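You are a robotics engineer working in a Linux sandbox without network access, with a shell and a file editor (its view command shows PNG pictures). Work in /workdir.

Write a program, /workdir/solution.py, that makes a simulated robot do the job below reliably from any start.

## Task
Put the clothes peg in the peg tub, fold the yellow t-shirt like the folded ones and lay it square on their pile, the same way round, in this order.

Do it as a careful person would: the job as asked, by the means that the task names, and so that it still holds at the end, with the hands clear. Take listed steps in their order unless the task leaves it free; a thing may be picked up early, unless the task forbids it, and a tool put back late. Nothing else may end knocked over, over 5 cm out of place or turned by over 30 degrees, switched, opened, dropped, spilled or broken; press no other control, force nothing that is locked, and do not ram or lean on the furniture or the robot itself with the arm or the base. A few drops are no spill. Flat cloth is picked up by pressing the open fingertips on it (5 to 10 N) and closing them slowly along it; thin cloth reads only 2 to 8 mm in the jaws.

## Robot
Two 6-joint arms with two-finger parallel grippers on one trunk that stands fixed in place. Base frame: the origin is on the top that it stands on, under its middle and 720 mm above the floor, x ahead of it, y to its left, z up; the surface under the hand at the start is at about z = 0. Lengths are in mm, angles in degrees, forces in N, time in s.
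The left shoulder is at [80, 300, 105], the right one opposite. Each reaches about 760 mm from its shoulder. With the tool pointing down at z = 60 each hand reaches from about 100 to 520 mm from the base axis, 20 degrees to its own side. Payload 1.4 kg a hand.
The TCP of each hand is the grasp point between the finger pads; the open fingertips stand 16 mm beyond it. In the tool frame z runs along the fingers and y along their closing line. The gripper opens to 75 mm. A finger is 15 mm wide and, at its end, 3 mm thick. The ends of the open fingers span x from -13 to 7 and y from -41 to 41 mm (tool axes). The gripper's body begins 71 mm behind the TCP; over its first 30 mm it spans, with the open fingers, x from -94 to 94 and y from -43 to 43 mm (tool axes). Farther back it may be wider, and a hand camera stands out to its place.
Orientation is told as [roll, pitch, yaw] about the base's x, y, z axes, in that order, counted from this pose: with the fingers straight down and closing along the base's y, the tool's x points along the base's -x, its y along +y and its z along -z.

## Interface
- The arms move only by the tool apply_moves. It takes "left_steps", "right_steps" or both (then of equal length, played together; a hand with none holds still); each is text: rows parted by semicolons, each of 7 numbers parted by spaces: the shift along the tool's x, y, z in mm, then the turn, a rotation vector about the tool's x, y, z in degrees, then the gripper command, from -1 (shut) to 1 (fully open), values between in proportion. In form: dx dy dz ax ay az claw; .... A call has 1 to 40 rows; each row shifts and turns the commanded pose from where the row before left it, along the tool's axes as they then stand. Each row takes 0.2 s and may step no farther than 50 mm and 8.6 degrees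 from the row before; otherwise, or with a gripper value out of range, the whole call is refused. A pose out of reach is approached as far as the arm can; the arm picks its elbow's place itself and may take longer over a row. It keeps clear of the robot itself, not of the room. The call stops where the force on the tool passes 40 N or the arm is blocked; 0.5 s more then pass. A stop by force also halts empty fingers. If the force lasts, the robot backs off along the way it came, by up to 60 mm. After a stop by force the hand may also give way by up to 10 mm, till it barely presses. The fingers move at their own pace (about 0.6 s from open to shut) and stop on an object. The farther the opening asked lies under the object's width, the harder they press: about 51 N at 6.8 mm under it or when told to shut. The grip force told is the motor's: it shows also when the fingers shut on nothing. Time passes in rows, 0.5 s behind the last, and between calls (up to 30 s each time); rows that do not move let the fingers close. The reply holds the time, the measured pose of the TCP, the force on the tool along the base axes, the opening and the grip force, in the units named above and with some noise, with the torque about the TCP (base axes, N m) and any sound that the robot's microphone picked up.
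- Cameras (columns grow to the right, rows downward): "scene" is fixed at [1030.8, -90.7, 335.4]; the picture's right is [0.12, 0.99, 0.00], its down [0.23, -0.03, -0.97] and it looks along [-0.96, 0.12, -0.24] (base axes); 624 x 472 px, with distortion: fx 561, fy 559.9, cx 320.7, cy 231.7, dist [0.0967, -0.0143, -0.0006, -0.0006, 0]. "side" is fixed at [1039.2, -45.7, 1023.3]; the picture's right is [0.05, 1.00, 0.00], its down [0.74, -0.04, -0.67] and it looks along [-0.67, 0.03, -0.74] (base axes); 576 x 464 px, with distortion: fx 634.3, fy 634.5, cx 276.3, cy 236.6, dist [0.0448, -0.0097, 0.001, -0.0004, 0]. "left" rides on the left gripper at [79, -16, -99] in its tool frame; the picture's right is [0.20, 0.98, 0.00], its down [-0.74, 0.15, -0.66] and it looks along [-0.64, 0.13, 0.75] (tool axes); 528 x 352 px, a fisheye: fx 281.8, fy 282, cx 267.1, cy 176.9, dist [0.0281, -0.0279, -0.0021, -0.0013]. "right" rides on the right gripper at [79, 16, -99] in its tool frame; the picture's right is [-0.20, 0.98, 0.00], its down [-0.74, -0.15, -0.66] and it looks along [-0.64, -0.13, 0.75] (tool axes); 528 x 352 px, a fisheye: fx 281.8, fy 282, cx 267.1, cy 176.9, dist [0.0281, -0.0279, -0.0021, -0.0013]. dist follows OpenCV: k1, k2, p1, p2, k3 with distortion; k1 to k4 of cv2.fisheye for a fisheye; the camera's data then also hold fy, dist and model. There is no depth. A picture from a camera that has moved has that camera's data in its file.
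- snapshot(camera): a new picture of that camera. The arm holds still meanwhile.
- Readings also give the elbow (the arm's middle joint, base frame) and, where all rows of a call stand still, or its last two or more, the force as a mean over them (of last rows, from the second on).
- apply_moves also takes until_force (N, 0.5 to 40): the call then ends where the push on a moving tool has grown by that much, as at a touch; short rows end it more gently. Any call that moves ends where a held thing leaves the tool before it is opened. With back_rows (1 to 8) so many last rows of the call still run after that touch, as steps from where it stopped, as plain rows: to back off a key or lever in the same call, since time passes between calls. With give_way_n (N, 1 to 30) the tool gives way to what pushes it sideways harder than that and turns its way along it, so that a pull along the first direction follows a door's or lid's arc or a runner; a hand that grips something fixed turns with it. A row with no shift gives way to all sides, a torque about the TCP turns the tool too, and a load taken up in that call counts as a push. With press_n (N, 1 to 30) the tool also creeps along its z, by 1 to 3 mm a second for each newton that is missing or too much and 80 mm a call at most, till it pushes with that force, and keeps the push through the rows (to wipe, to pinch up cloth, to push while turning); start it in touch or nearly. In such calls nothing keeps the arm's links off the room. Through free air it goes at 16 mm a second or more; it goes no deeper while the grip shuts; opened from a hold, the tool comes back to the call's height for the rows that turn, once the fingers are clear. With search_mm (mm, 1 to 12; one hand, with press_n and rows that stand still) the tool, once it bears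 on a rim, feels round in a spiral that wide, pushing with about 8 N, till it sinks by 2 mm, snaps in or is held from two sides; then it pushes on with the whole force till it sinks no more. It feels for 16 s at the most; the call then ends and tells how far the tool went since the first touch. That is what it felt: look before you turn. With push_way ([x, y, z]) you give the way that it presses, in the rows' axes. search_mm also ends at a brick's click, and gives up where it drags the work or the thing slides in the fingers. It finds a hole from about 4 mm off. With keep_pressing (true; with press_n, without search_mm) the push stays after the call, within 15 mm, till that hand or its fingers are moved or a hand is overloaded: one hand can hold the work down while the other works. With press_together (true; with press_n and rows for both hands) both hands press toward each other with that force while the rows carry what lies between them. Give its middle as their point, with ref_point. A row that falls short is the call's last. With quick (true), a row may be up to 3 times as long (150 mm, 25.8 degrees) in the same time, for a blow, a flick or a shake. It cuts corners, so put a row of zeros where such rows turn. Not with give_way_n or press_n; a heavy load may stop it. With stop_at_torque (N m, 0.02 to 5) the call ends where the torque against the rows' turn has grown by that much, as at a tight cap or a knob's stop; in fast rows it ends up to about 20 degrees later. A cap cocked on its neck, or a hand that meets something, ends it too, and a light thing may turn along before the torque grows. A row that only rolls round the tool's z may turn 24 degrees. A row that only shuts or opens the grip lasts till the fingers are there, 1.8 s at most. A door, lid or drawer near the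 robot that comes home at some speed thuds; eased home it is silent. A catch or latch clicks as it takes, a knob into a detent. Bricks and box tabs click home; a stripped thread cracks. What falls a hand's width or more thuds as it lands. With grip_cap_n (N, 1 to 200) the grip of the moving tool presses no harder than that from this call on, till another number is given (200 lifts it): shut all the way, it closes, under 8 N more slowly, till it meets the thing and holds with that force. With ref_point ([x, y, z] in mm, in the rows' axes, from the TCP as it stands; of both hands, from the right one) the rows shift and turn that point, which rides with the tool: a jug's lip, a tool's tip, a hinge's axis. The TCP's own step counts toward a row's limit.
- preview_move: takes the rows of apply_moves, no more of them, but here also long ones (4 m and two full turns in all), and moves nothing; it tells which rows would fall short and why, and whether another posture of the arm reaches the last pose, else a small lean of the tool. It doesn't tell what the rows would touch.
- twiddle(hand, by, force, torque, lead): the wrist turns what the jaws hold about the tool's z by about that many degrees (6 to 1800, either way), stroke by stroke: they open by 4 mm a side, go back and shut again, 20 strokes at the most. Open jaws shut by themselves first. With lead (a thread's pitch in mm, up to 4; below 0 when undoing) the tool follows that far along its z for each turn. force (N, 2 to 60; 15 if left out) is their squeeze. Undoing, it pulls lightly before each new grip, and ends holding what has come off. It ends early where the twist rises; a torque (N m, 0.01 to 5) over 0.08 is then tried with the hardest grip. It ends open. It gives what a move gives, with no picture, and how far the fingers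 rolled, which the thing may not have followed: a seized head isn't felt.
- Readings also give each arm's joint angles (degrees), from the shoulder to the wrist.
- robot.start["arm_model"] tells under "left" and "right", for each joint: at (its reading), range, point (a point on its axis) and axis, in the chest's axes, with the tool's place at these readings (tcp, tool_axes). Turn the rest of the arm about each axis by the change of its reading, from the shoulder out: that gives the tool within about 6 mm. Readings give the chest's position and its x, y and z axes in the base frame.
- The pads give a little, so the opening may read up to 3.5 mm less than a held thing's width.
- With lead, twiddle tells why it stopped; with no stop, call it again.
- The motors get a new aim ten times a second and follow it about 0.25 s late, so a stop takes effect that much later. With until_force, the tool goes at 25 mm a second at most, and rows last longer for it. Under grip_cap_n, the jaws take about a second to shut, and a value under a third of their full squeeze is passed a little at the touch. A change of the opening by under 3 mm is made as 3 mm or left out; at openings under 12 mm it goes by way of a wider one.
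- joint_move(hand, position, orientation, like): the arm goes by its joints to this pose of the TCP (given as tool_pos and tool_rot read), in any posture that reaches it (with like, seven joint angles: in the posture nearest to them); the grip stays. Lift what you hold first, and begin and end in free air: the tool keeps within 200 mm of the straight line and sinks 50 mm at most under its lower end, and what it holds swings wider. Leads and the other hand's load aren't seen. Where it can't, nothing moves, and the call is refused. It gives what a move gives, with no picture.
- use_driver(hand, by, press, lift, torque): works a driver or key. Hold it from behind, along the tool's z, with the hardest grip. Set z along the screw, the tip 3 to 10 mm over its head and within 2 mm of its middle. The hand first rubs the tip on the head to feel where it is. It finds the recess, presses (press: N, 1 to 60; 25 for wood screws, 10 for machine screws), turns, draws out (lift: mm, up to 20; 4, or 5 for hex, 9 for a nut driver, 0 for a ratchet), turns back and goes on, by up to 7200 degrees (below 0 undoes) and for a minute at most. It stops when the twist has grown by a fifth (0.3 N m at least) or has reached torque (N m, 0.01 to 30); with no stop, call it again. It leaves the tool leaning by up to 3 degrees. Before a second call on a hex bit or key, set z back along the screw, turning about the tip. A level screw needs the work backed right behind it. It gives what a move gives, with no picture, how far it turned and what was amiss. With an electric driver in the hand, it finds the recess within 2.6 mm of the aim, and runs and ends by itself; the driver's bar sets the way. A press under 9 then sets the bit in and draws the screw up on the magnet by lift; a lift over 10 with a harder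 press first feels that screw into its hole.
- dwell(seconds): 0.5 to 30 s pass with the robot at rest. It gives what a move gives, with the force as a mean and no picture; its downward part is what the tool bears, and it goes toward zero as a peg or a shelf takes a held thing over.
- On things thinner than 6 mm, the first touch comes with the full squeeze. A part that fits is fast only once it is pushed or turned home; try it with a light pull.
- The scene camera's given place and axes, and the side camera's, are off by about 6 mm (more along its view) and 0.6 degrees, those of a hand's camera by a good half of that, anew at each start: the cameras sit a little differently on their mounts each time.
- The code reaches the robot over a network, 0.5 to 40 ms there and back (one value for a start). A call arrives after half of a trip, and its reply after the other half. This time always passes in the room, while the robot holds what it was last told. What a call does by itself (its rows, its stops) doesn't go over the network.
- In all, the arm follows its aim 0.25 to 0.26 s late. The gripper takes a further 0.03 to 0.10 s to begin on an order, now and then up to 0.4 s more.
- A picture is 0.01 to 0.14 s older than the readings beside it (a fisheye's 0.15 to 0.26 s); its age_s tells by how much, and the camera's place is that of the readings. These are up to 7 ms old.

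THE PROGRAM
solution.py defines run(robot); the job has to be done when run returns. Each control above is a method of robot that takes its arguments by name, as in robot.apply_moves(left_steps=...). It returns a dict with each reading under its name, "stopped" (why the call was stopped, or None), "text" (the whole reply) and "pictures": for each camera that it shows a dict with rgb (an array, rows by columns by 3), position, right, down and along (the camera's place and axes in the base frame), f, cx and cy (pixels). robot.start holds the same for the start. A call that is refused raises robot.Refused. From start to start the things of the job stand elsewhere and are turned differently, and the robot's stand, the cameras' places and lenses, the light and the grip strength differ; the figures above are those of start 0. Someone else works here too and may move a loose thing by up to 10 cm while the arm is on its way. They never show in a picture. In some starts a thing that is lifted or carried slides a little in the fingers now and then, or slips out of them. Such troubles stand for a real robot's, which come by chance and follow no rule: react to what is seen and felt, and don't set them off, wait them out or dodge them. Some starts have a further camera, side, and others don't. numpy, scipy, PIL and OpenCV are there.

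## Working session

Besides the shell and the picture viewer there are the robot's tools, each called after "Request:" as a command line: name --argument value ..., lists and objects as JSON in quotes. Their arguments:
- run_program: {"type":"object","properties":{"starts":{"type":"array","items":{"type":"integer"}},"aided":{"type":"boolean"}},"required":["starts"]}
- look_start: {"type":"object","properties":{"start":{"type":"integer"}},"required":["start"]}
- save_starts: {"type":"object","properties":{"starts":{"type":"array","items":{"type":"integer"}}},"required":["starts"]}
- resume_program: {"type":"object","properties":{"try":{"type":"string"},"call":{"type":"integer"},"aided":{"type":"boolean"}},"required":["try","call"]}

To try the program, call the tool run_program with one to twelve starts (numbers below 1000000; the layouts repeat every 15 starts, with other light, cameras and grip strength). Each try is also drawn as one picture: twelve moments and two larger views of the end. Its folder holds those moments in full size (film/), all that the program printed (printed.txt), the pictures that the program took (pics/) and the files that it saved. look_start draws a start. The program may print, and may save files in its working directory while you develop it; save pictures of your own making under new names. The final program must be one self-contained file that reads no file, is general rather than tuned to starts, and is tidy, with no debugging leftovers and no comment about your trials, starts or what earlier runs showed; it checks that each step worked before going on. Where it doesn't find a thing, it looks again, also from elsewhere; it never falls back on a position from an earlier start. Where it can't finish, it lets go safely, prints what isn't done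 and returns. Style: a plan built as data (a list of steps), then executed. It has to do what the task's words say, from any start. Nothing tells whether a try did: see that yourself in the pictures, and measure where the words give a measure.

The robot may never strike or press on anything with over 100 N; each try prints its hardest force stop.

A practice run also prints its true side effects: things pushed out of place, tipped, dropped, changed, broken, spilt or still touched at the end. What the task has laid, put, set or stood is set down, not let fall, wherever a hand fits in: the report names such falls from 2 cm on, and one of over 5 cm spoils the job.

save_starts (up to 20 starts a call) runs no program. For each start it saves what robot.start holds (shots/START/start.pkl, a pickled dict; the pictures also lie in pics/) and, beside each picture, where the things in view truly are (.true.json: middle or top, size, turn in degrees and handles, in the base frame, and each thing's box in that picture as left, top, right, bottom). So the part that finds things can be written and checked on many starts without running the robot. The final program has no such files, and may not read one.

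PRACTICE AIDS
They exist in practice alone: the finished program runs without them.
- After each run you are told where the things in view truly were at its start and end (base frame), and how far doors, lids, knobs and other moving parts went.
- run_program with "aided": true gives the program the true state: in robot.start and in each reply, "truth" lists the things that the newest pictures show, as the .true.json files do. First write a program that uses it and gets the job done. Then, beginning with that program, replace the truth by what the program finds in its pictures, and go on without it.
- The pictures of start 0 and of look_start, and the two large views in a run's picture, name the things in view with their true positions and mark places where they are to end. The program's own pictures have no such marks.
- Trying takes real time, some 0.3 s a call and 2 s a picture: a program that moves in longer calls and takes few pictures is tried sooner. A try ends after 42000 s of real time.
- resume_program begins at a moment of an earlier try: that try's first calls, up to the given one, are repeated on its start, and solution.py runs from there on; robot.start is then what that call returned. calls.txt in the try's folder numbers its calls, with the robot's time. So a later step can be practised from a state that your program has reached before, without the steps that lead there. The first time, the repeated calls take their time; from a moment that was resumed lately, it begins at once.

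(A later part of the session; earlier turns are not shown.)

```bash
cd /workdir; cat dev/src/e_shirt.py dev/src/f_job.py
```

```text
# ---------------------------------------------------------------- seeing the shirt

# Half of a t-shirt's outline: from the collar's top toward the hem, and out from the middle line.
PATTERN = np.array([[20, 0], [15, 33], [0, 54], [37, 161], [113, 272], [196, 210], [175, 170], [483, 174], [483, 0]], float)
EDGES = ("neck", "neck", "shoulder", "sleeve", "cuff", "armpit", "side", "hem")
TELLING = dict(neck=1.5, shoulder=1.0, sleeve=0.8, cuff=0.6, armpit=0.6, side=0.2, hem=0.15)
LENGTH, HALF_WIDTH = PATTERN[-2]
BADGE = 140.0  # from the collar's top to the badge on the chest


def pattern_points():
    """Points along the outline, their outward normals, the edges that they lie on and their sides."""
    rows = []
    for start, end, edge in zip(PATTERN, PATTERN[1:], EDGES):
        count = int(np.ceil(norm(end - start) / 12))
        for share in (np.arange(count) + 0.5) / count:
            rows += [((start + share * (end - start)) * [1, side], unit(bearing(end - start) + 90) * [1, side], edge, side)
                     for side in (1, -1)]
    return [np.array(column) for column in zip(*rows)]


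POINTS, NORMALS, EDGE_OF, SIDE_OF = pattern_points()
WEIGHTS = np.array([TELLING[edge] for edge in EDGE_OF]) / sum(TELLING[edge] for edge in EDGE_OF)
OUTLINE = np.r_[PATTERN, PATTERN[-2:0:-1] * [1, -1]]


class Cloth:
    """The shirt's silhouette on the table."""

    def __init__(self, pictures, table, pile, z=3.0):
        shown, self.bare = coloured(pictures, YELLOW, z, beside=pile)
        near = np.abs(table.local(GRID)[..., 1]) < table.size[1] / 2
        found = patches(cv2.morphologyEx(np.uint8(shown & near), cv2.MORPH_OPEN, disc(3)), 8000)
        if not found:
            raise Trouble("the t-shirt isn't to be seen")
        self.mask = found[0]
        prints = patches(cv2.morphologyEx(np.uint8(self.mask & ~shown), cv2.MORPH_OPEN, disc(6)), 500)
        self.badge = GRID[prints[0]].mean(0) if prints else None
        self.face = -1 if prints else 1  # 1 where the back is up
        self.depth = ndimage.gaussian_filter(
            CELL * (ndimage.distance_transform_edt(self.mask) - ndimage.distance_transform_edt(~self.mask)), 1.0)
        self.slope = np.gradient(ndimage.gaussian_filter(self.depth, 2.5), CELL)
        cells = max(cv2.findContours(np.uint8(self.mask), cv2.RETR_EXTERNAL, cv2.CHAIN_APPROX_NONE)[0], key=len)[:, 0, ::-1]
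        self.rim = cells * CELL + CORNER

    def inward(self, xy):
        slope = np.stack([sample(part, xy) for part in self.slope], -1)
        return slope / (np.linalg.norm(slope, axis=-1, keepdims=True) + 1e-9)

    def nearest(self, xy):
        return self.rim[np.linalg.norm(self.rim - xy, axis=1).argmin()]

    def around(self, xy, radius):
        """The middle of the cloth within a radius."""
        points = GRID[self.mask]
        return points[np.linalg.norm(points - xy, axis=1) < radius].mean(0)

    def outermost(self, toward, slack=12.0):
        """The corner, or the middle of the edge, that lies farthest toward a bearing."""
        reach = self.rim @ unit(toward)
        near = np.linalg.norm(self.rim - self.rim[reach.argmax()], axis=1) < 110
        chosen = self.rim[near & (reach > reach.max() - slack)]
        return chosen[np.abs((chosen - chosen.mean(0)) @ unit(toward + 90)).argmin()]

    def tips(self):
        """The points where the silhouette sticks out."""
        filling = sample(ndimage.gaussian_filter(np.float32(self.mask), 22 / CELL), self.rim)
        return self.rim[(filling == ndimage.minimum_filter1d(filling, 31, mode="wrap")) & (filling < 0.4)]

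    def crossing(self, start, toward, reach=400):
        """Where a line from a point on the cloth leaves it."""
        line = start + np.r_[0:reach:1.0][:, None] * unit(toward)
        return line[np.argmax(np.r_[sample(self.depth, line)[:-1] < 0, True])]

    def hem(self):
        """A straight edge as long as the hem, with square corners: a frame at its middle, headed into the cloth."""
        found = []
        for first, second in permutations(self.tips(), 2):
            width = norm(second - first)
            hem = Box((first + second) / 2, wrap(bearing(second - first) - 90), np.array([0, width]))
            edge = np.r_[hem.point(0, np.linspace(-0.5, 0.5, 12) * width), hem.point(np.r_[20:90:15], width / 2),
                         hem.point(np.r_[20:90:15], -width / 2)]
            off = np.abs(sample(self.depth, edge)).mean()
            if 280 < width < 385 and off < 14 and sample(self.depth, hem.point(50, 0)) > 25 and abs(unit(hem.heading)[0]) > 0.5:
                found.append((off, hem))
        return min(found, key=lambda item: item[0])[1] if found else None

    def agreement(self, poses, slack=8.0):
        """For poses (x, y, heading) of the pattern, how well each of its points lies on the silhouette's edge."""
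        cos, sin = unit(poses[..., 2:])
        turned = [np.stack([v[:, 0] * cos - v[:, 1] * sin, v[:, 0] * sin + v[:, 1] * cos], -1) for v in (POINTS, NORMALS)]
        points = turned[0] + poses[..., None, :2]
        facing = np.maximum(-(self.inward(points) * turned[1]).sum(-1), 0)
        return facing ** 2 / (1 + (sample(self.depth, points) / slack) ** 2)

    def merit(self, poses, slack=8.0):
        """How well poses of the pattern fit the silhouette and, if it shows, the badge on the chest."""
        merit = self.agreement(poses, slack) @ WEIGHTS
        if self.badge is not None:
            off = np.linalg.norm(poses[..., :2] + BADGE * np.moveaxis(unit(poses[..., 2]), 0, -1) - self.badge, axis=-1)
            merit = merit - 0.3 * np.clip(off / 40 - 1, 0, 1)
        return merit

    def lie(self):
        """The pattern's best pose, as a frame at the collar's top headed to the hem, and how well it fits."""
        rim = self.rim[::5]
        outward = np.degrees(np.arctan2(*-self.inward(rim).T[::-1]))
        poses = []
        for index in np.flatnonzero(np.isin(EDGE_OF, ("shoulder", "sleeve"))).reshape(-1, 2)[2::5].ravel():
            heading = outward - bearing(NORMALS[index])
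            poses.append(np.c_[rim - norm(POINTS[index]) * unit(heading + bearing(POINTS[index])).T, heading])
        poses = np.concatenate(poses)
        found = []
        for pose in poses[np.argsort(-self.merit(poses, 14))[:12]]:
            fit = optimize.minimize(lambda p: -self.merit(p), pose, method="Nelder-Mead", options=dict(
                initial_simplex=pose + np.r_[np.zeros((1, 3)), np.diag([8, 8, 3])], xatol=0.3, fatol=0.002))
            frame = Box(fit.x[:2], wrap(fit.x[2]), np.zeros(2))
            inside = cv2.dilate(np.uint8(filled(frame.point(*OUTLINE.T))), disc(15)) > 0
            found.append((frame, -fit.fun - 0.5 * np.mean(~inside[self.mask])))
        return max(found, key=lambda item: item[1])

    def matched(self, frame, edges, side=None, slack=10.0):
        """How well some edges of the pattern lie on the silhouette's edge, from 0 to 1."""
        chosen = np.isin(EDGE_OF, edges) & (side is None or SIDE_OF == side)
        return self.agreement(np.r_[frame.middle, frame.heading], slack)[chosen].mean()


# ---------------------------------------------------------------- the job

SIDE = dict(left=1, right=-1)
# Joint readings, alike for both arms.
LOOK = np.array([-15, -12, 93, 74, 31, 78.0])
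ASIDE = np.array([-40, -20, 70, 70, 90, 0.0])
SURVEY = ([-4, 13, 39, 36, 34, -103], [20, 28, 30, 80, 94, -107], [17, 10, 79, 83, 99, -88], [60, -29, 120, 72, 146, -109],
          [52, -36, 84, 59, 124, 110], [-55, -32, 74, 82, 91, 106], [-4, 30, 65, 81, 49, 96], LOOK)
FAST = dict(quick=True, speed=500)
BRISK = dict(quick=True, speed=300)
HELD, FIRM = 0.25, 1.75  # mm between the jaws that tell of cloth, and of a whole ridge of it


@dataclass
class Kind:
    """How a loose thing is told in the pictures."""
    name: str
    find: object
    colour: tuple
    level: float


PEG = Kind("clothes peg", find_peg, RED, PEG_HEIGHT / 2)
TUB = Kind("peg tub", find_tub, GREEN, TUB_HEIGHT)


@dataclass
class Nip:
    """A pinch at an edge: one finger stands on the cloth, the other sweeps the edge up to it."""
    edge: np.ndarray
    inward: float
    heading: float  # of the ridge between the jaws, at right angles to `inward`
    depth: float = 26.0
    thick: float = 3.0
    z: float = 0.0

    @property
    def opening(self):
        return self.depth + 14


class Robot:
    """What the hands can do, and what they have seen."""

    def __init__(self, robot):
        self.hands = Hands(robot)
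        self.table = self.pile = self.tub_home = None
        self.middle = 0.0  # y of the line on which the shirt is folded

    def go(self, holding=(), **options):
        """Moves the hands named in the options; those in `holding` have to hold cloth after it."""
        ways = {hand: options.pop(hand) for hand in HANDS if hand in options}
        if not self.hands.move(ways, **options):
            raise Trouble(f"a move was cut short ({self.hands.reading['stopped'] or 'out of reach'})")
        if options.get("fine") and not options.get("touching"):
            for hand, listed in ways.items():
                if self.hands.tip(hand)[2] > listed[-1].tip[2] + 12:
                    raise Trouble(f"something is in the way of the {hand} hand")
        for hand in holding:
            if self.hands.opening(hand) < HELD:
                raise Trouble(f"the {hand} hand holds no cloth")

    def go_both(self, pairs, **options):
        self.go(**dict(zip(HANDS, zip(*pairs))), **options)

    def view(self, hand, spot, height, offset=(0.0, 0.0), **more):
        joints = self.hands.vantage(hand, spot, height, self.table, offset)
        self.go(**{hand: [Way(joints=joints, **more)]}, rest=1, **FAST)
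        return self.hands.picture(hand)

    def overlook(self, hands=HANDS):
        turned = {hand: LOOK - [SIDE[hand] * self.middle / 6, 0, 0, 0, 0, 0] for hand in hands}
        self.go(**{hand: [Way(joints=turned[hand], opening=OPEN)] for hand in hands}, rest=1, **FAST)
        return [self.hands.picture(hand) for hand in hands]

    def cloth(self, hands=HANDS, z=3.0):
        return Cloth(self.overlook(hands), self.table, self.pile, z)

    def stance(self, hand, nip):
        """The heading, tilt and lean for a nip that the arm reaches with its elbow well bent."""
        arm, side = self.hands.arms[hand], np.sign(wrap(nip.inward - nip.heading))
        turned, tilt, off = (a.ravel() for a in np.meshgrid(np.r_[-60:61:5.0], np.r_[-20:56:2.5], np.r_[-6:25:3.0]))
        lean = bearing([nip.opening, nip.thick]) + off
        tools = tool_axes(nip.heading + turned, tilt, side * lean)
        cost = np.abs(turned) + turned ** 2 / 40 + 0.4 * np.abs(tilt) + np.maximum(2.5 * off, -4 * off)
        for z in nip.z, nip.z + 70:
            joints, margin = arm.inverse(at_height(nip.edge, z) - tools @ TIP, tools)
            cost += 30 * np.maximum(MARGIN + 2 - margin, 0) + 4 * np.maximum(42 - joints[:, 2] - arm.crook, 0)
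        for end in -90, -45, 0, 45, 90:
            body = nip.edge + (tools @ [end, 0, -100])[:, :2]
            cost += 4 * np.maximum(98 - np.linalg.norm(body - arm.base, axis=1), 0)
        best = cost.argmin()
        return nip.heading + turned[best], tilt[best], side * lean[best], cost[best]

    def nip(self, force=7.0, **nips):
        """Takes hold of the cloth's edge with one hand or both; gives each hand's heading and tilt."""
        if any(self.tub.outside(nip.edge) < 35 for nip in nips.values()):
            raise Trouble("the cloth lies too close to the tub")
        stances = {hand: self.stance(hand, nip)[:3] for hand, nip in nips.items()}

        def ways(*stages):
            listed = {}
            for hand, nip in nips.items():
                tool = tool_axes(*stances[hand])
                inward = unit(stances[hand][0] + 90 * np.sign(wrap(nip.inward - nip.heading)))
                listed[hand] = []
                for z, opening, more in stages:
                    opening = nip.opening if opening is None else opening
                    xy = nip.edge + inward * (nip.depth - opening / 2 - 2)
                    listed[hand].append(Way(at_height(xy, nip.z + z + dip(tool, opening)), tool, opening, **more))
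            return listed

        self.go(**ways((120, None, {}), (75, None, {})), **FAST)
        self.go(**ways((38, None, {})))
        for z in -1, -4, -7:
            self.go(**ways((15, None, {})), fine=True)
            self.go(**ways((z + 2, None, dict(press=force - 1, rows=2)), (z, 12, dict(press=force, rows=3)),
                           (z - 1, 4, dict(press=force))), fine=True, touching=True)
            nips = {hand: replace(nip, edge=nip.edge + 12 * unit(nip.inward))
                    for hand, nip in nips.items() if self.hands.opening(hand) < (FIRM if z > -7 else HELD)}
            if not nips:
                return {hand: stance[:2] for hand, stance in stances.items()}
            self.go(**{hand: [self.hands.shifted(hand, [0, 0, 6], opening=30, rows=2), listed[0]]
                       for hand, listed in ways((35, None, {})).items()}, speed=150)
        raise Trouble(f"the {min(nips)} hand caught no cloth")

    def let_go(self, hands=HANDS, away=(0.0, 0.0), opening=32.0, up=90.0):
        self.go(**{hand: [Way(opening=opening), self.hands.shifted(hand, at_height(np.multiply(away, [1, SIDE[hand]]), up))]
                   for hand in hands}, **BRISK)

    def recover(self, trouble):
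        """Sets down over the table whatever the hands still hold, and lets go."""
        print(f"Trying again: {trouble}.")
        hands, ways = self.hands, {}
        for hand in HANDS:
            tip = hands.tip(hand)
            if HELD < hands.opening(hand) < 30 and tip[2] > 45:
                xy = np.array([np.clip(tip[0], 240, 360), np.clip(tip[1], self.middle - 200, self.middle + 200)])
                ways[hand] = [hands.aloft(hand, xy, z, 0) for z in (max(tip[2], 120), 45)]
        if ways:
            hands.move(ways, **BRISK)
        for hand in HANDS:
            up = max(0, 130 - hands.tip(hand)[2])
            hands.move({hand: [Way(opening=max(45, hands.opening(hand))), hands.shifted(hand, [0, 0, up])]}, grip_cap_n=200)


def look_round(job):
    """Checks the arms against their cameras and finds the table."""
    hands, pictures = job.hands, []
    job.go(**{hand: [hands.shifted(hand, [0, 0, 130])] for hand in HANDS})
    for joints in SURVEY:
        job.go(left=[Way(joints=joints)], right=[Way(joints=joints)], rest=2, **FAST)
        pictures += [hands.picture(hand) for hand in HANDS]
    calibrate(hands.arms, pictures)
    job.table = find_table(pictures)
    job.pictures = pictures


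def look_at_pile(job, rough):
    """The top of the pile, if a closer look shows a rectangle there."""
    spot = at_height(rough.middle, rough.top)
    pictures = [job.view("left", spot, 380, offset) for offset in ((90, -150), (0, 0))]
    calibrate(job.hands.arms, job.pictures + pictures)
    for pile, fill in find_piles(pictures, job.table, level_of(pictures, rough)):
        if fill > 0.8 and norm(pile.middle - rough.middle) < 130:
            return pile
    return None


def find_the_pile(job):
    for rough, _ in find_piles(job.pictures, job.table, 40.0):
        job.pile = look_at_pile(job, rough)
        if job.pile:
            job.middle = min(0.0, job.pile.corners()[:, 1].min() - 210)
            job.go(left=[Way(joints=LOOK)], **FAST)
            return
    raise Trouble("the pile of folded t-shirts isn't to be seen")


def spot(job, kind, rough):
    """Looks at a thing from above, first where it is thought to be, then over the rest of the table."""
    spots = [] if rough is None else [(rough.middle, 280)]
    for xy, height in spots + [((300, y), 450) for y in (-200, -400, 0)]:
        found = kind.find([job.view("right", at_height(xy, 0), height)], job.table)
        if found and norm(found.middle - xy) > 45:
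            found = kind.find([job.view("right", at_height(found.middle, 0), 280)], job.table)
        if found:
            return found
    raise Trouble(f"the {kind.name} isn't to be seen")


def hover(job, kind, thing, ways):
    """Brings the right hand over a thing, and follows it if it has been moved meanwhile; gives its place."""
    for _ in range(4):
        job.go(right=ways(thing), rest=1, **FAST)
        if lies_in(job.hands.picture("right"), job.table, thing, kind.colour, kind.level):
            return thing
        thing = spot(job, kind, thing)
    raise Trouble(f"the {kind.name} isn't where it was seen")


def handy(job, hand, xy, heading, period):
    """The heading, of those that are as good, that suits the wrist best."""
    azimuth = job.hands.arms[hand].azimuth(xy)
    return azimuth + wrap(heading - azimuth, period)


def in_tub(peg, tub):
    return peg is not None and tub.outside(peg.middle) < -15


def put_peg_in_tub(job):
    hands = job.hands

    def over(box, period, z, opening=None):
        tool = tool_axes(handy(job, "right", box.middle, box.heading, period))
        tool = hands.arms["right"].within_reach(at_height(box.middle, 60), tool)[1]
        return Way(at_height(box.middle, z + dip(tool, 45)), tool, opening)

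    job.go(right=[Way(opening=OPEN)], grip_cap_n=200)
    tub = spot(job, TUB, find_tub(job.pictures, job.table))
    peg = spot(job, PEG, find_peg(job.pictures, job.table))
    if not in_tub(peg, tub):
        peg = hover(job, PEG, peg, lambda peg: [over(peg, 180, z, 60) for z in (130, 65)])
        job.go(right=[over(peg, 180, 35)])
        job.go(right=[over(peg, 180, 3)], fine=True, speed=120)
        job.go(right=[Way(opening=0)], grip_cap_n=15, touching=True)
        job.go(right=[hands.shifted("right", [0, 0, 110])])
        tub = hover(job, TUB, spot(job, TUB, tub), lambda tub: [over(tub, 90, 120)])
        if hands.opening("right") < 4:
            raise Trouble("the clothes peg isn't in the hand")
        job.go(right=[over(tub, 90, 75)])
        job.go(right=[over(tub, 90, 8)], fine=True, speed=120)
        job.go(right=[Way(opening=42), over(tub, 90, 110), Way(opening=OPEN)], grip_cap_n=200)
    check_peg(job, tub)


def check_peg(job, tub):
    job.tub = spot(job, TUB, tub)
    if not in_tub(find_peg([job.hands.picture("right")], job.table), job.tub):
        raise Trouble("the clothes peg isn't in the tub")


def carry_tub(job, goal):
    """Carries the tub by a wall, and sets it down on a goal."""
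    hands, hand, tub = job.hands, "right", job.tub
    goal, arm = goal.facing(tub.heading), hands.arms[hand]

    def grip(box, wall, flip, z, **more):
        return way(box.middle + (tub.size.mean() / 2 - 2) * unit(box.heading + wall), z, box.heading + wall + flip, **more)

    def ease(choice):
        ways = [grip(box, *choice, 45) for box in (tub, goal)]
        joints, margin = arm.inverse(np.array([w.tip - w.tool @ TIP for w in ways]), np.array([w.tool for w in ways]))
        return min(margin.min(), 25) - np.abs(joints[:, 5]).max() / 20

    choice = max(((wall, flip) for wall in (0, 90, 180, 270) for flip in (90, -90)), key=ease)
    tub = hover(job, TUB, tub, lambda found: [grip(found.facing(tub.heading), *choice, 125, opening=36)]).facing(tub.heading)
    job.go(**{hand: [grip(tub, *choice, 75)]})
    job.go(**{hand: [grip(tub, *choice, 28)]}, fine=True, speed=120)
    job.go(**{hand: [Way(opening=0)]}, grip_cap_n=25, touching=True)
    if hands.opening(hand) < HELD:
        raise Trouble("the peg tub isn't in the hand")
    job.go(**{hand: [grip(tub, *choice, 42), grip(goal, *choice, 42)]}, speed=150)
    job.go(**{hand: [grip(goal, *choice, 27)]}, speed=80, fine=True, touching=True)
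    job.go(**{hand: [Way(opening=30), grip(goal, *choice, 130), Way(opening=OPEN)]}, grip_cap_n=200)
    check_peg(job, goal)
    if norm(job.tub.middle - goal.middle) > 20 or abs(wrap(job.tub.heading - goal.heading, 90)) > 15:
        raise Trouble("the peg tub doesn't stand where it should")


def make_room(job):
    """Sets the tub aside, in the table's front right corner."""
    corner = replace(job.table, middle=job.table.corners(-62)[1])
    job.tub_home = job.tub_home or job.tub
    if norm(job.tub.middle - corner.middle) > 25:
        carry_tub(job, corner)


def put_tub_back(job):
    job.tub = spot(job, TUB, job.tub)
    if norm(job.tub.middle - job.tub_home.middle) > 15 or abs(wrap(job.tub.heading - job.tub_home.heading, 90)) > 10:
        carry_tub(job, job.tub_home)
```

```bash
cd /workdir; cat dev/src/g_spread.py dev/src/h_fold.py; cat dev/x1.py dev/mk.py
```

```text
# ---------------------------------------------------------------- spreading the shirt

COLLAR_X = 60.0  # the collar's top lies no nearer to the robot


def front(job, y=0.0):
    """The x of the table's front edge."""
    return np.interp(y, *job.table.corners()[1:3].T[::-1])


def pile_edge(job):
    """The y at which the pile begins."""
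    return job.pile.corners()[:, 1].min()


def clear_line(job):
    """The y of a line along which the whole shirt passes between the tub and the pile."""
    return min(25, pile_edge(job) - 280)


def corner_nip(job, hand, cloth, corner, depth=38.0):
    inward = bearing(cloth.around(corner, 55) - corner)
    return Nip(corner, inward, handy(job, hand, corner, inward + 90, 180), depth)


def take_up(job, **nips):
    """Nips the shirt and lifts it a little."""
    hands, stances = job.hands, job.nip(**nips)
    job.go(**{hand: [hands.aloft(hand, hands.tip(hand), 120, stances[hand][0])] for hand in nips}, holding=nips, **BRISK)


def fetch_corner(job, cloth, corner):
    """The right hand draws a corner to where the left one reaches it."""
    hands, goal = job.hands, np.array([min(390, front(job) - 70), job.middle + 60])
    take_up(job, right=corner_nip(job, "right", cloth, corner))
    job.go(right=[hands.aloft("right", xy, z, hands.heading("right")) for xy, z in ((goal - [30, 110], 170), (goal, 20))],
           holding=["right"], **BRISK)
    job.let_go(["right"], away=(0, -20), opening=45)
    cloth = job.cloth()
    tips = cloth.tips()
    return cloth, tips[np.linalg.norm(tips - goal, axis=1).argmin()]


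def take_far_end(job, holder, taker):
    """One hand draws the shirt out into a band; the other one takes the band's end."""
    hands, side = job.hands, SIDE[holder]
    x, first = min(310, front(job) - 140), job.middle / 4 - side * 130
    last = min(290, pile_edge(job)) if side > 0 else job.middle - 260
    path = (first + side * 70, 380), (first, 590), (first + side * 80, 520), (last, 600 - 0.9 * abs(last - first))
    job.go(**{holder: [hands.aloft(holder, (x, y), z, -side * 30) for y, z in path]}, holding=[holder], **BRISK)
    pictures = []
    for y in first + side * np.array([50, 220]):
        pictures.append(job.view(taker, np.array([x, y, 0]), 380, (0, -side * 50)))
        if patches(coloured(pictures, YELLOW, 3.0, job.pile)[0], 15000):
            break
    band = Cloth(pictures, job.table, job.pile)
    take_up(job, **{taker: corner_nip(job, taker, band, band.outermost(-side * 115), 30)})


def level_pair(job, x, y, z, span, heading=0.0):
    return tuple(job.hands.aloft(hand, (x, y + side * span / 2), z, -side * heading) for hand, side in SIDE.items())


def stretch(job, x, y, z, heading, step, give):
    """Draws the hands apart till the cloth holds them back; gives the span at which it is just taut."""
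    hands = job.hands
    span = min(norm(hands.tip("left") - hands.tip("right")), 440)
    job.go_both([level_pair(job, 380, y, 320, span - 20, heading), level_pair(job, x, y, z, span - 10, heading)], holding=HANDS, **BRISK)
    for span in np.r_[span + step:640:step]:
        job.go_both([level_pair(job, x, y, z, span, heading)], holding=HANDS, touching=True, speed=150)
        got = norm(hands.tip("left") - hands.tip("right"))
        if span - got > give:
            break
    return got - give / 3


def draw_on(job, y, span, length, far, headings, clear):
    """Hangs the shirt beyond the table's front edge and draws it on toward the robot.

    Its lower end, `length` under the hands, comes to lie at x = `far`, or else as near as the hands can bring it."""
    start, base = min(555, front(job) + 20), job.hands.arms["left"].base
    end = max(base[0] + np.sqrt(max(clear ** 2 - max(base[1] - abs(y) - span / 2, 0) ** 2, 0)), COLLAR_X + LENGTH - length)
    far = far or end + length
    xs = np.linspace(start - 100, end, 5)
    path = [(start, length + 55), (start, start + length - far - 25), *zip(xs, np.maximum(xs + length - far, 14)), (end, 14)]
    job.go_both([level_pair(job, x, y, z, span, np.interp(x, [end + 85, start], headings[::-1])) for x, z in path],
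                holding=HANDS, quick=True, speed=220)
    job.let_go(away=(-5, 5), opening=36)


def lay_by_ends(job, cloth, corner):
    """Takes the shirt by two ends that lie far apart, and lays it down as suits them."""
    if job.hands.arms["left"].radius(corner) > 470:
        cloth, corner = fetch_corner(job, cloth, corner)
    job.go(right=[Way(joints=ASIDE)], **FAST)
    take_up(job, left=corner_nip(job, "left", cloth, corner))
    for holder, taker in HANDS, HANDS[::-1]:
        if holder == "right":
            job.go(left=[Way(opening=OPEN), Way(), Way(joints=ASIDE)], **FAST)
        take_far_end(job, holder, taker)
        span = stretch(job, 350, clear_line(job), 420, 0, 30, 26)
        if span > 460:
            break
    if span > 555:
        return lay_shoulders_first(job)
    draw_on(job, clear_line(job), span, 370, front(job) - 40, (0, 0), 185)
    return "body"


def lay_by_diagonal(job, cloth, corner):
    """Takes the shirt by the left sleeve and by the right corner of its hem."""
    hem = corner_nip(job, "right", cloth, corner)
    if corner[0] > front(job, corner[1]) - 20:
        hem = Nip(cloth.nearest(corner - [25, 0]), 100, 10, 32)
    near = cloth.rim[cloth.rim[:, 0] < corner[0] - 90]
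    sleeve = near[(near @ unit(75)).argmax()]
    take_up(job, left=corner_nip(job, "left", cloth, sleeve), right=hem)
    return lay_shoulders_first(job)


def lay_shoulders_first(job):
    """Held from a sleeve to the far corner of the hem, the shirt is laid down away from the robot."""
    hands, y, edge = job.hands, clear_line(job), front(job)

    def pair(*places):
        return tuple(hands.aloft(hand, (x, y + off), z, 0) for hand, (x, off, z) in zip(HANDS, places))

    job.go_both([pair((300, 205, 300), (330, -265, 430)), pair((260, 220, 340), (270, -285, 520)),
                 pair((222, 205, 290), (225, -270, 465))], holding=HANDS, rest=2, **BRISK)
    job.go_both([pair((228, 205, 250), (245, -270, 425)), pair((262, 210, 185), (315, -262, 360)),
                 pair((318, 225, 100), (400, -240, 275)), pair((372, 240, 22), (min(480, edge - 10), -185, 170))],
                holding=HANDS, quick=True, speed=220)
    job.go(left=[Way(opening=40), hands.shifted("left", [20, 10, 100]), Way()],
           right=[Way(), hands.aloft("right", (min(460, edge - 45), y - 120), 70, 0), Way(opening=40)], **BRISK)
    job.let_go(["right"], opening=40)
    return "shoulders"


def lay_by_shoulders(job, cloth, frame, out=175.0):
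    """Taken up beside the shoulder seams, the shirt is laid with its collar toward the robot."""
    down = np.interp(out, PATTERN[2:5, 1], PATTERN[2:5, 0])
    take_up(job, **{hand: Nip(cloth.nearest(frame.point(down, side * out)), frame.heading - side * 28, frame.heading - side * 118)
                    for hand, side in SIDE.items()})
    span = stretch(job, min(555, front(job) + 20), job.middle, 470, 95, 15, 15)
    draw_on(job, job.middle, span, LENGTH - down - 22, None, (95, 128), 140)
    return "all"


def lies_flat(job, cloth, frame):
    """Whether the shirt lies spread on its chest, straight before the robot."""
    return (cloth.face > 0 and abs(frame.heading) < 8 and abs(frame.middle[1] - job.middle) < 40
            and all(cloth.matched(frame, edges, side, 14) > least
                    for edges, least in ((["shoulder"], 0.55), (["side"], 0.45), (["cuff", "sleeve"], 0.35)) for side in (1, -1)))


def spread_shirt(job):
    """Each lay frees the parts of the shirt by which the next one takes it."""
    freed = None
    for attempt in range(14):
        cloth = job.cloth()
        frame, fit = cloth.lie()
        if freed == "all" and lies_flat(job, cloth, frame):
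            job.shirt = frame
            return
        hem = cloth.hem()
        shoulders = fit > 0.3 and abs(frame.heading) < 50 and all(cloth.matched(frame, ["shoulder"], side, 14) > 0.45 for side in (1, -1))
        chest_up = shoulders and cloth.face < 0 and freed != "body"
        try:
            if freed in ("shoulders", None) and shoulders and not chest_up and attempt:
                freed = lay_by_shoulders(job, cloth, frame)
            elif freed != "shoulders" and hem and abs(hem.heading) > 120 and not chest_up:
                freed = lay_by_diagonal(job, cloth, hem.point(0, hem.size[1] / 2))
            elif freed == "all" and not chest_up:
                freed = lay_by_diagonal(job, cloth, cloth.outermost(-35, 1))
            else:
                freed = lay_by_ends(job, cloth, cloth.outermost(-90 if chest_up or attempt % 3 == 0 else 60, 1))
        except Trouble as trouble:
            freed = None
            job.recover(trouble)
    raise Trouble("the t-shirt couldn't be spread out")


# ---------------------------------------------------------------- folding

CREASE = 102.0  # from the shirt's middle line to the creases along it
HALF = 240.0  # from the collar's top to the crease across it


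def on_table(job, down):
    """As far down the shirt as asked, or else as far as it lies on the table."""
    frame = job.shirt
    return min(down, (front(job, frame.middle[1]) - 20 - frame.middle[0]) / unit(frame.heading)[0])


def fold_inward(job, hand, edge, slant, under):
    """Takes an edge over the crease on a hand's side, and wipes it off flat on a thickness of cloth."""
    hands, frame, side = job.hands, job.shirt, SIDE[hand]
    heading, tilt = job.nip(**{hand: Nip(edge, frame.heading - side * (90 + slant), frame.heading - side * slant)})[hand]
    down, out = frame.local(hands.tip(hand)) * [1, side]
    radius, mirrored = out - CREASE, 2 * frame.heading - heading

    def at(angle, z, beyond=0.0, **more):
        share = angle / 180
        xy = frame.point(down, side * (CREASE + radius * unit(angle)[0] + 6 * share)) + beyond * unit(mirrored - side * 90)
        tool = tool_axes(heading + (mirrored - heading) * share, tilt, side * 22 * share)
        return Way(at_height(xy, z + under * share + dip(tool, 8)), tool, **more)

    arc = [at(angle, 8 + share * radius) for angle, share in ((45, 0.55), (90, 0.8), (135, 0.55))]
    job.go(**{hand: [*arc, at(180, 12)]}, holding=[hand], quick=True, speed=160)
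    job.go(**{hand: [at(180, 7), at(180, 7, 4, opening=14), at(180, 9, 40), at(180, 70, 55)]}, fine=True, speed=150)


def fold_side(job, hand):
    frame = job.shirt
    edge = job.cloth().crossing(frame.point(on_table(job, LENGTH - 35), 0), frame.heading + SIDE[hand] * 90)
    fold_inward(job, hand, edge, 0, 5)


def fold_sleeve(job, hand):
    edge = job.cloth().nearest(job.shirt.point(*PATTERN[4:6].mean(0) * [1, SIDE[hand]]))
    fold_inward(job, hand, edge, 25, 9)


def fold_sides(job):
    for hand in HANDS:
        fold_side(job, hand)
        fold_sleeve(job, hand)


def fold_in_half(job):
    """Both hands take the hem over to the collar."""
    hands, frame, cloth = job.hands, job.shirt, job.cloth(z=8)
    down = on_table(job, LENGTH - 30)
    job.nip(**{hand: Nip(cloth.crossing(frame.point(down, 0), frame.heading + side * 90), frame.heading - side * 90,
                         frame.heading, 33, 9) for hand, side in SIDE.items()})
    tips = np.array([frame.local(hands.tip(hand)) for hand in HANDS])
    radius, half = tips[:, 0].mean() - HALF, np.ptp(tips[:, 1]) / 2 + 5

    def pair(angle, z, lean, roll, tilt=0.0, wider=0.0, beyond=0.0):
        along = HALF + radius * unit(angle)[0] + 14 * angle / 180 - beyond
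        middle = tips[:, 1].mean() * (1 - angle / 180)
        return tuple(way(frame.point(along, middle + side * (half + wider)), z, frame.heading, tilt, -side * lean, side * roll)
                     for side in (1, -1))

    arc = [pair(angle, 18 + share * radius, *turned) for angle, share, *turned in (
        (15, 0.15, 25, 10, 25), (50, 0.62, 42, 50, 25), (95, 0.85, 42, 95, 15), (130, 0.62, 40, 122, 5), (160, 0.26, 38, 143))]
    job.go_both([*arc, pair(180, 24, 36, 152)], holding=HANDS, quick=True, speed=170)
    job.go_both([(Way(opening=20),) * 2, pair(180, 30, 34, 150, 0, 30), pair(180, 70, 30, 140, 0, 45),
                 pair(180, 150, 15, 110, 10, 60, -40)], speed=200)

SNAP=('draw_on','lay_sh','fold_in_half')
_lie=Cloth.lie; NL=[0]; MAXL=6
def lie(c):
    f,sc=_lie(c); NL[0]+=1; h=c.hem()
    m=[c.matched(f,e,sd,14) for e in (('shoulder',),('side',),('cuff','sleeve')) for sd in (1,-1)]
    say('fit',I(f.middle),round(f.heading),round(sc,2),'face',c.face,np.round(m,1),'hem',h and (I(h.middle),round(h.heading),round(h.size[1])))
    if NL[0]>MAXL: raise SystemError('enough')
    return f,sc
Cloth.lie=lie
_rec=Robot.recover
def recover(job,t): say('RECOVER',t); _rec(job,t)
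Robot.recover=recover
def look(job): job.overlook()
# usage: mk.py exp.py[,more.py] "step1 step2 ..." [run_dir_name step_name]
import sys,glob,base64,zlib
src=''.join(open(f).read() for f in sorted(glob.glob('/workdir/dev/src/*.py')))
src+=open('/workdir/dev/dbg.py').read()+open('/workdir/dev/harness.py').read()
for f in sys.argv[1].split(','): src+=open('/workdir/dev/'+f).read()
if len(sys.argv)>3:
    f=sorted(glob.glob(f'/workdir/runs/{sys.argv[3]}/state_*_{sys.argv[4]}.pkl'))[-1]
    src+=f"\nRESUME={base64.b64encode(zlib.compress(open(f,'rb').read())).decode()!r}\n"
    print('resume',sys.argv[3],'call',int(f.split('state_')[1].split('_')[0]))
src+=f"\ndef run(robot): play(robot,[{','.join(sys.argv[2].split())}])\n"
open('/workdir/solution.py','w').write(src)
compile(src,'s','exec')
```

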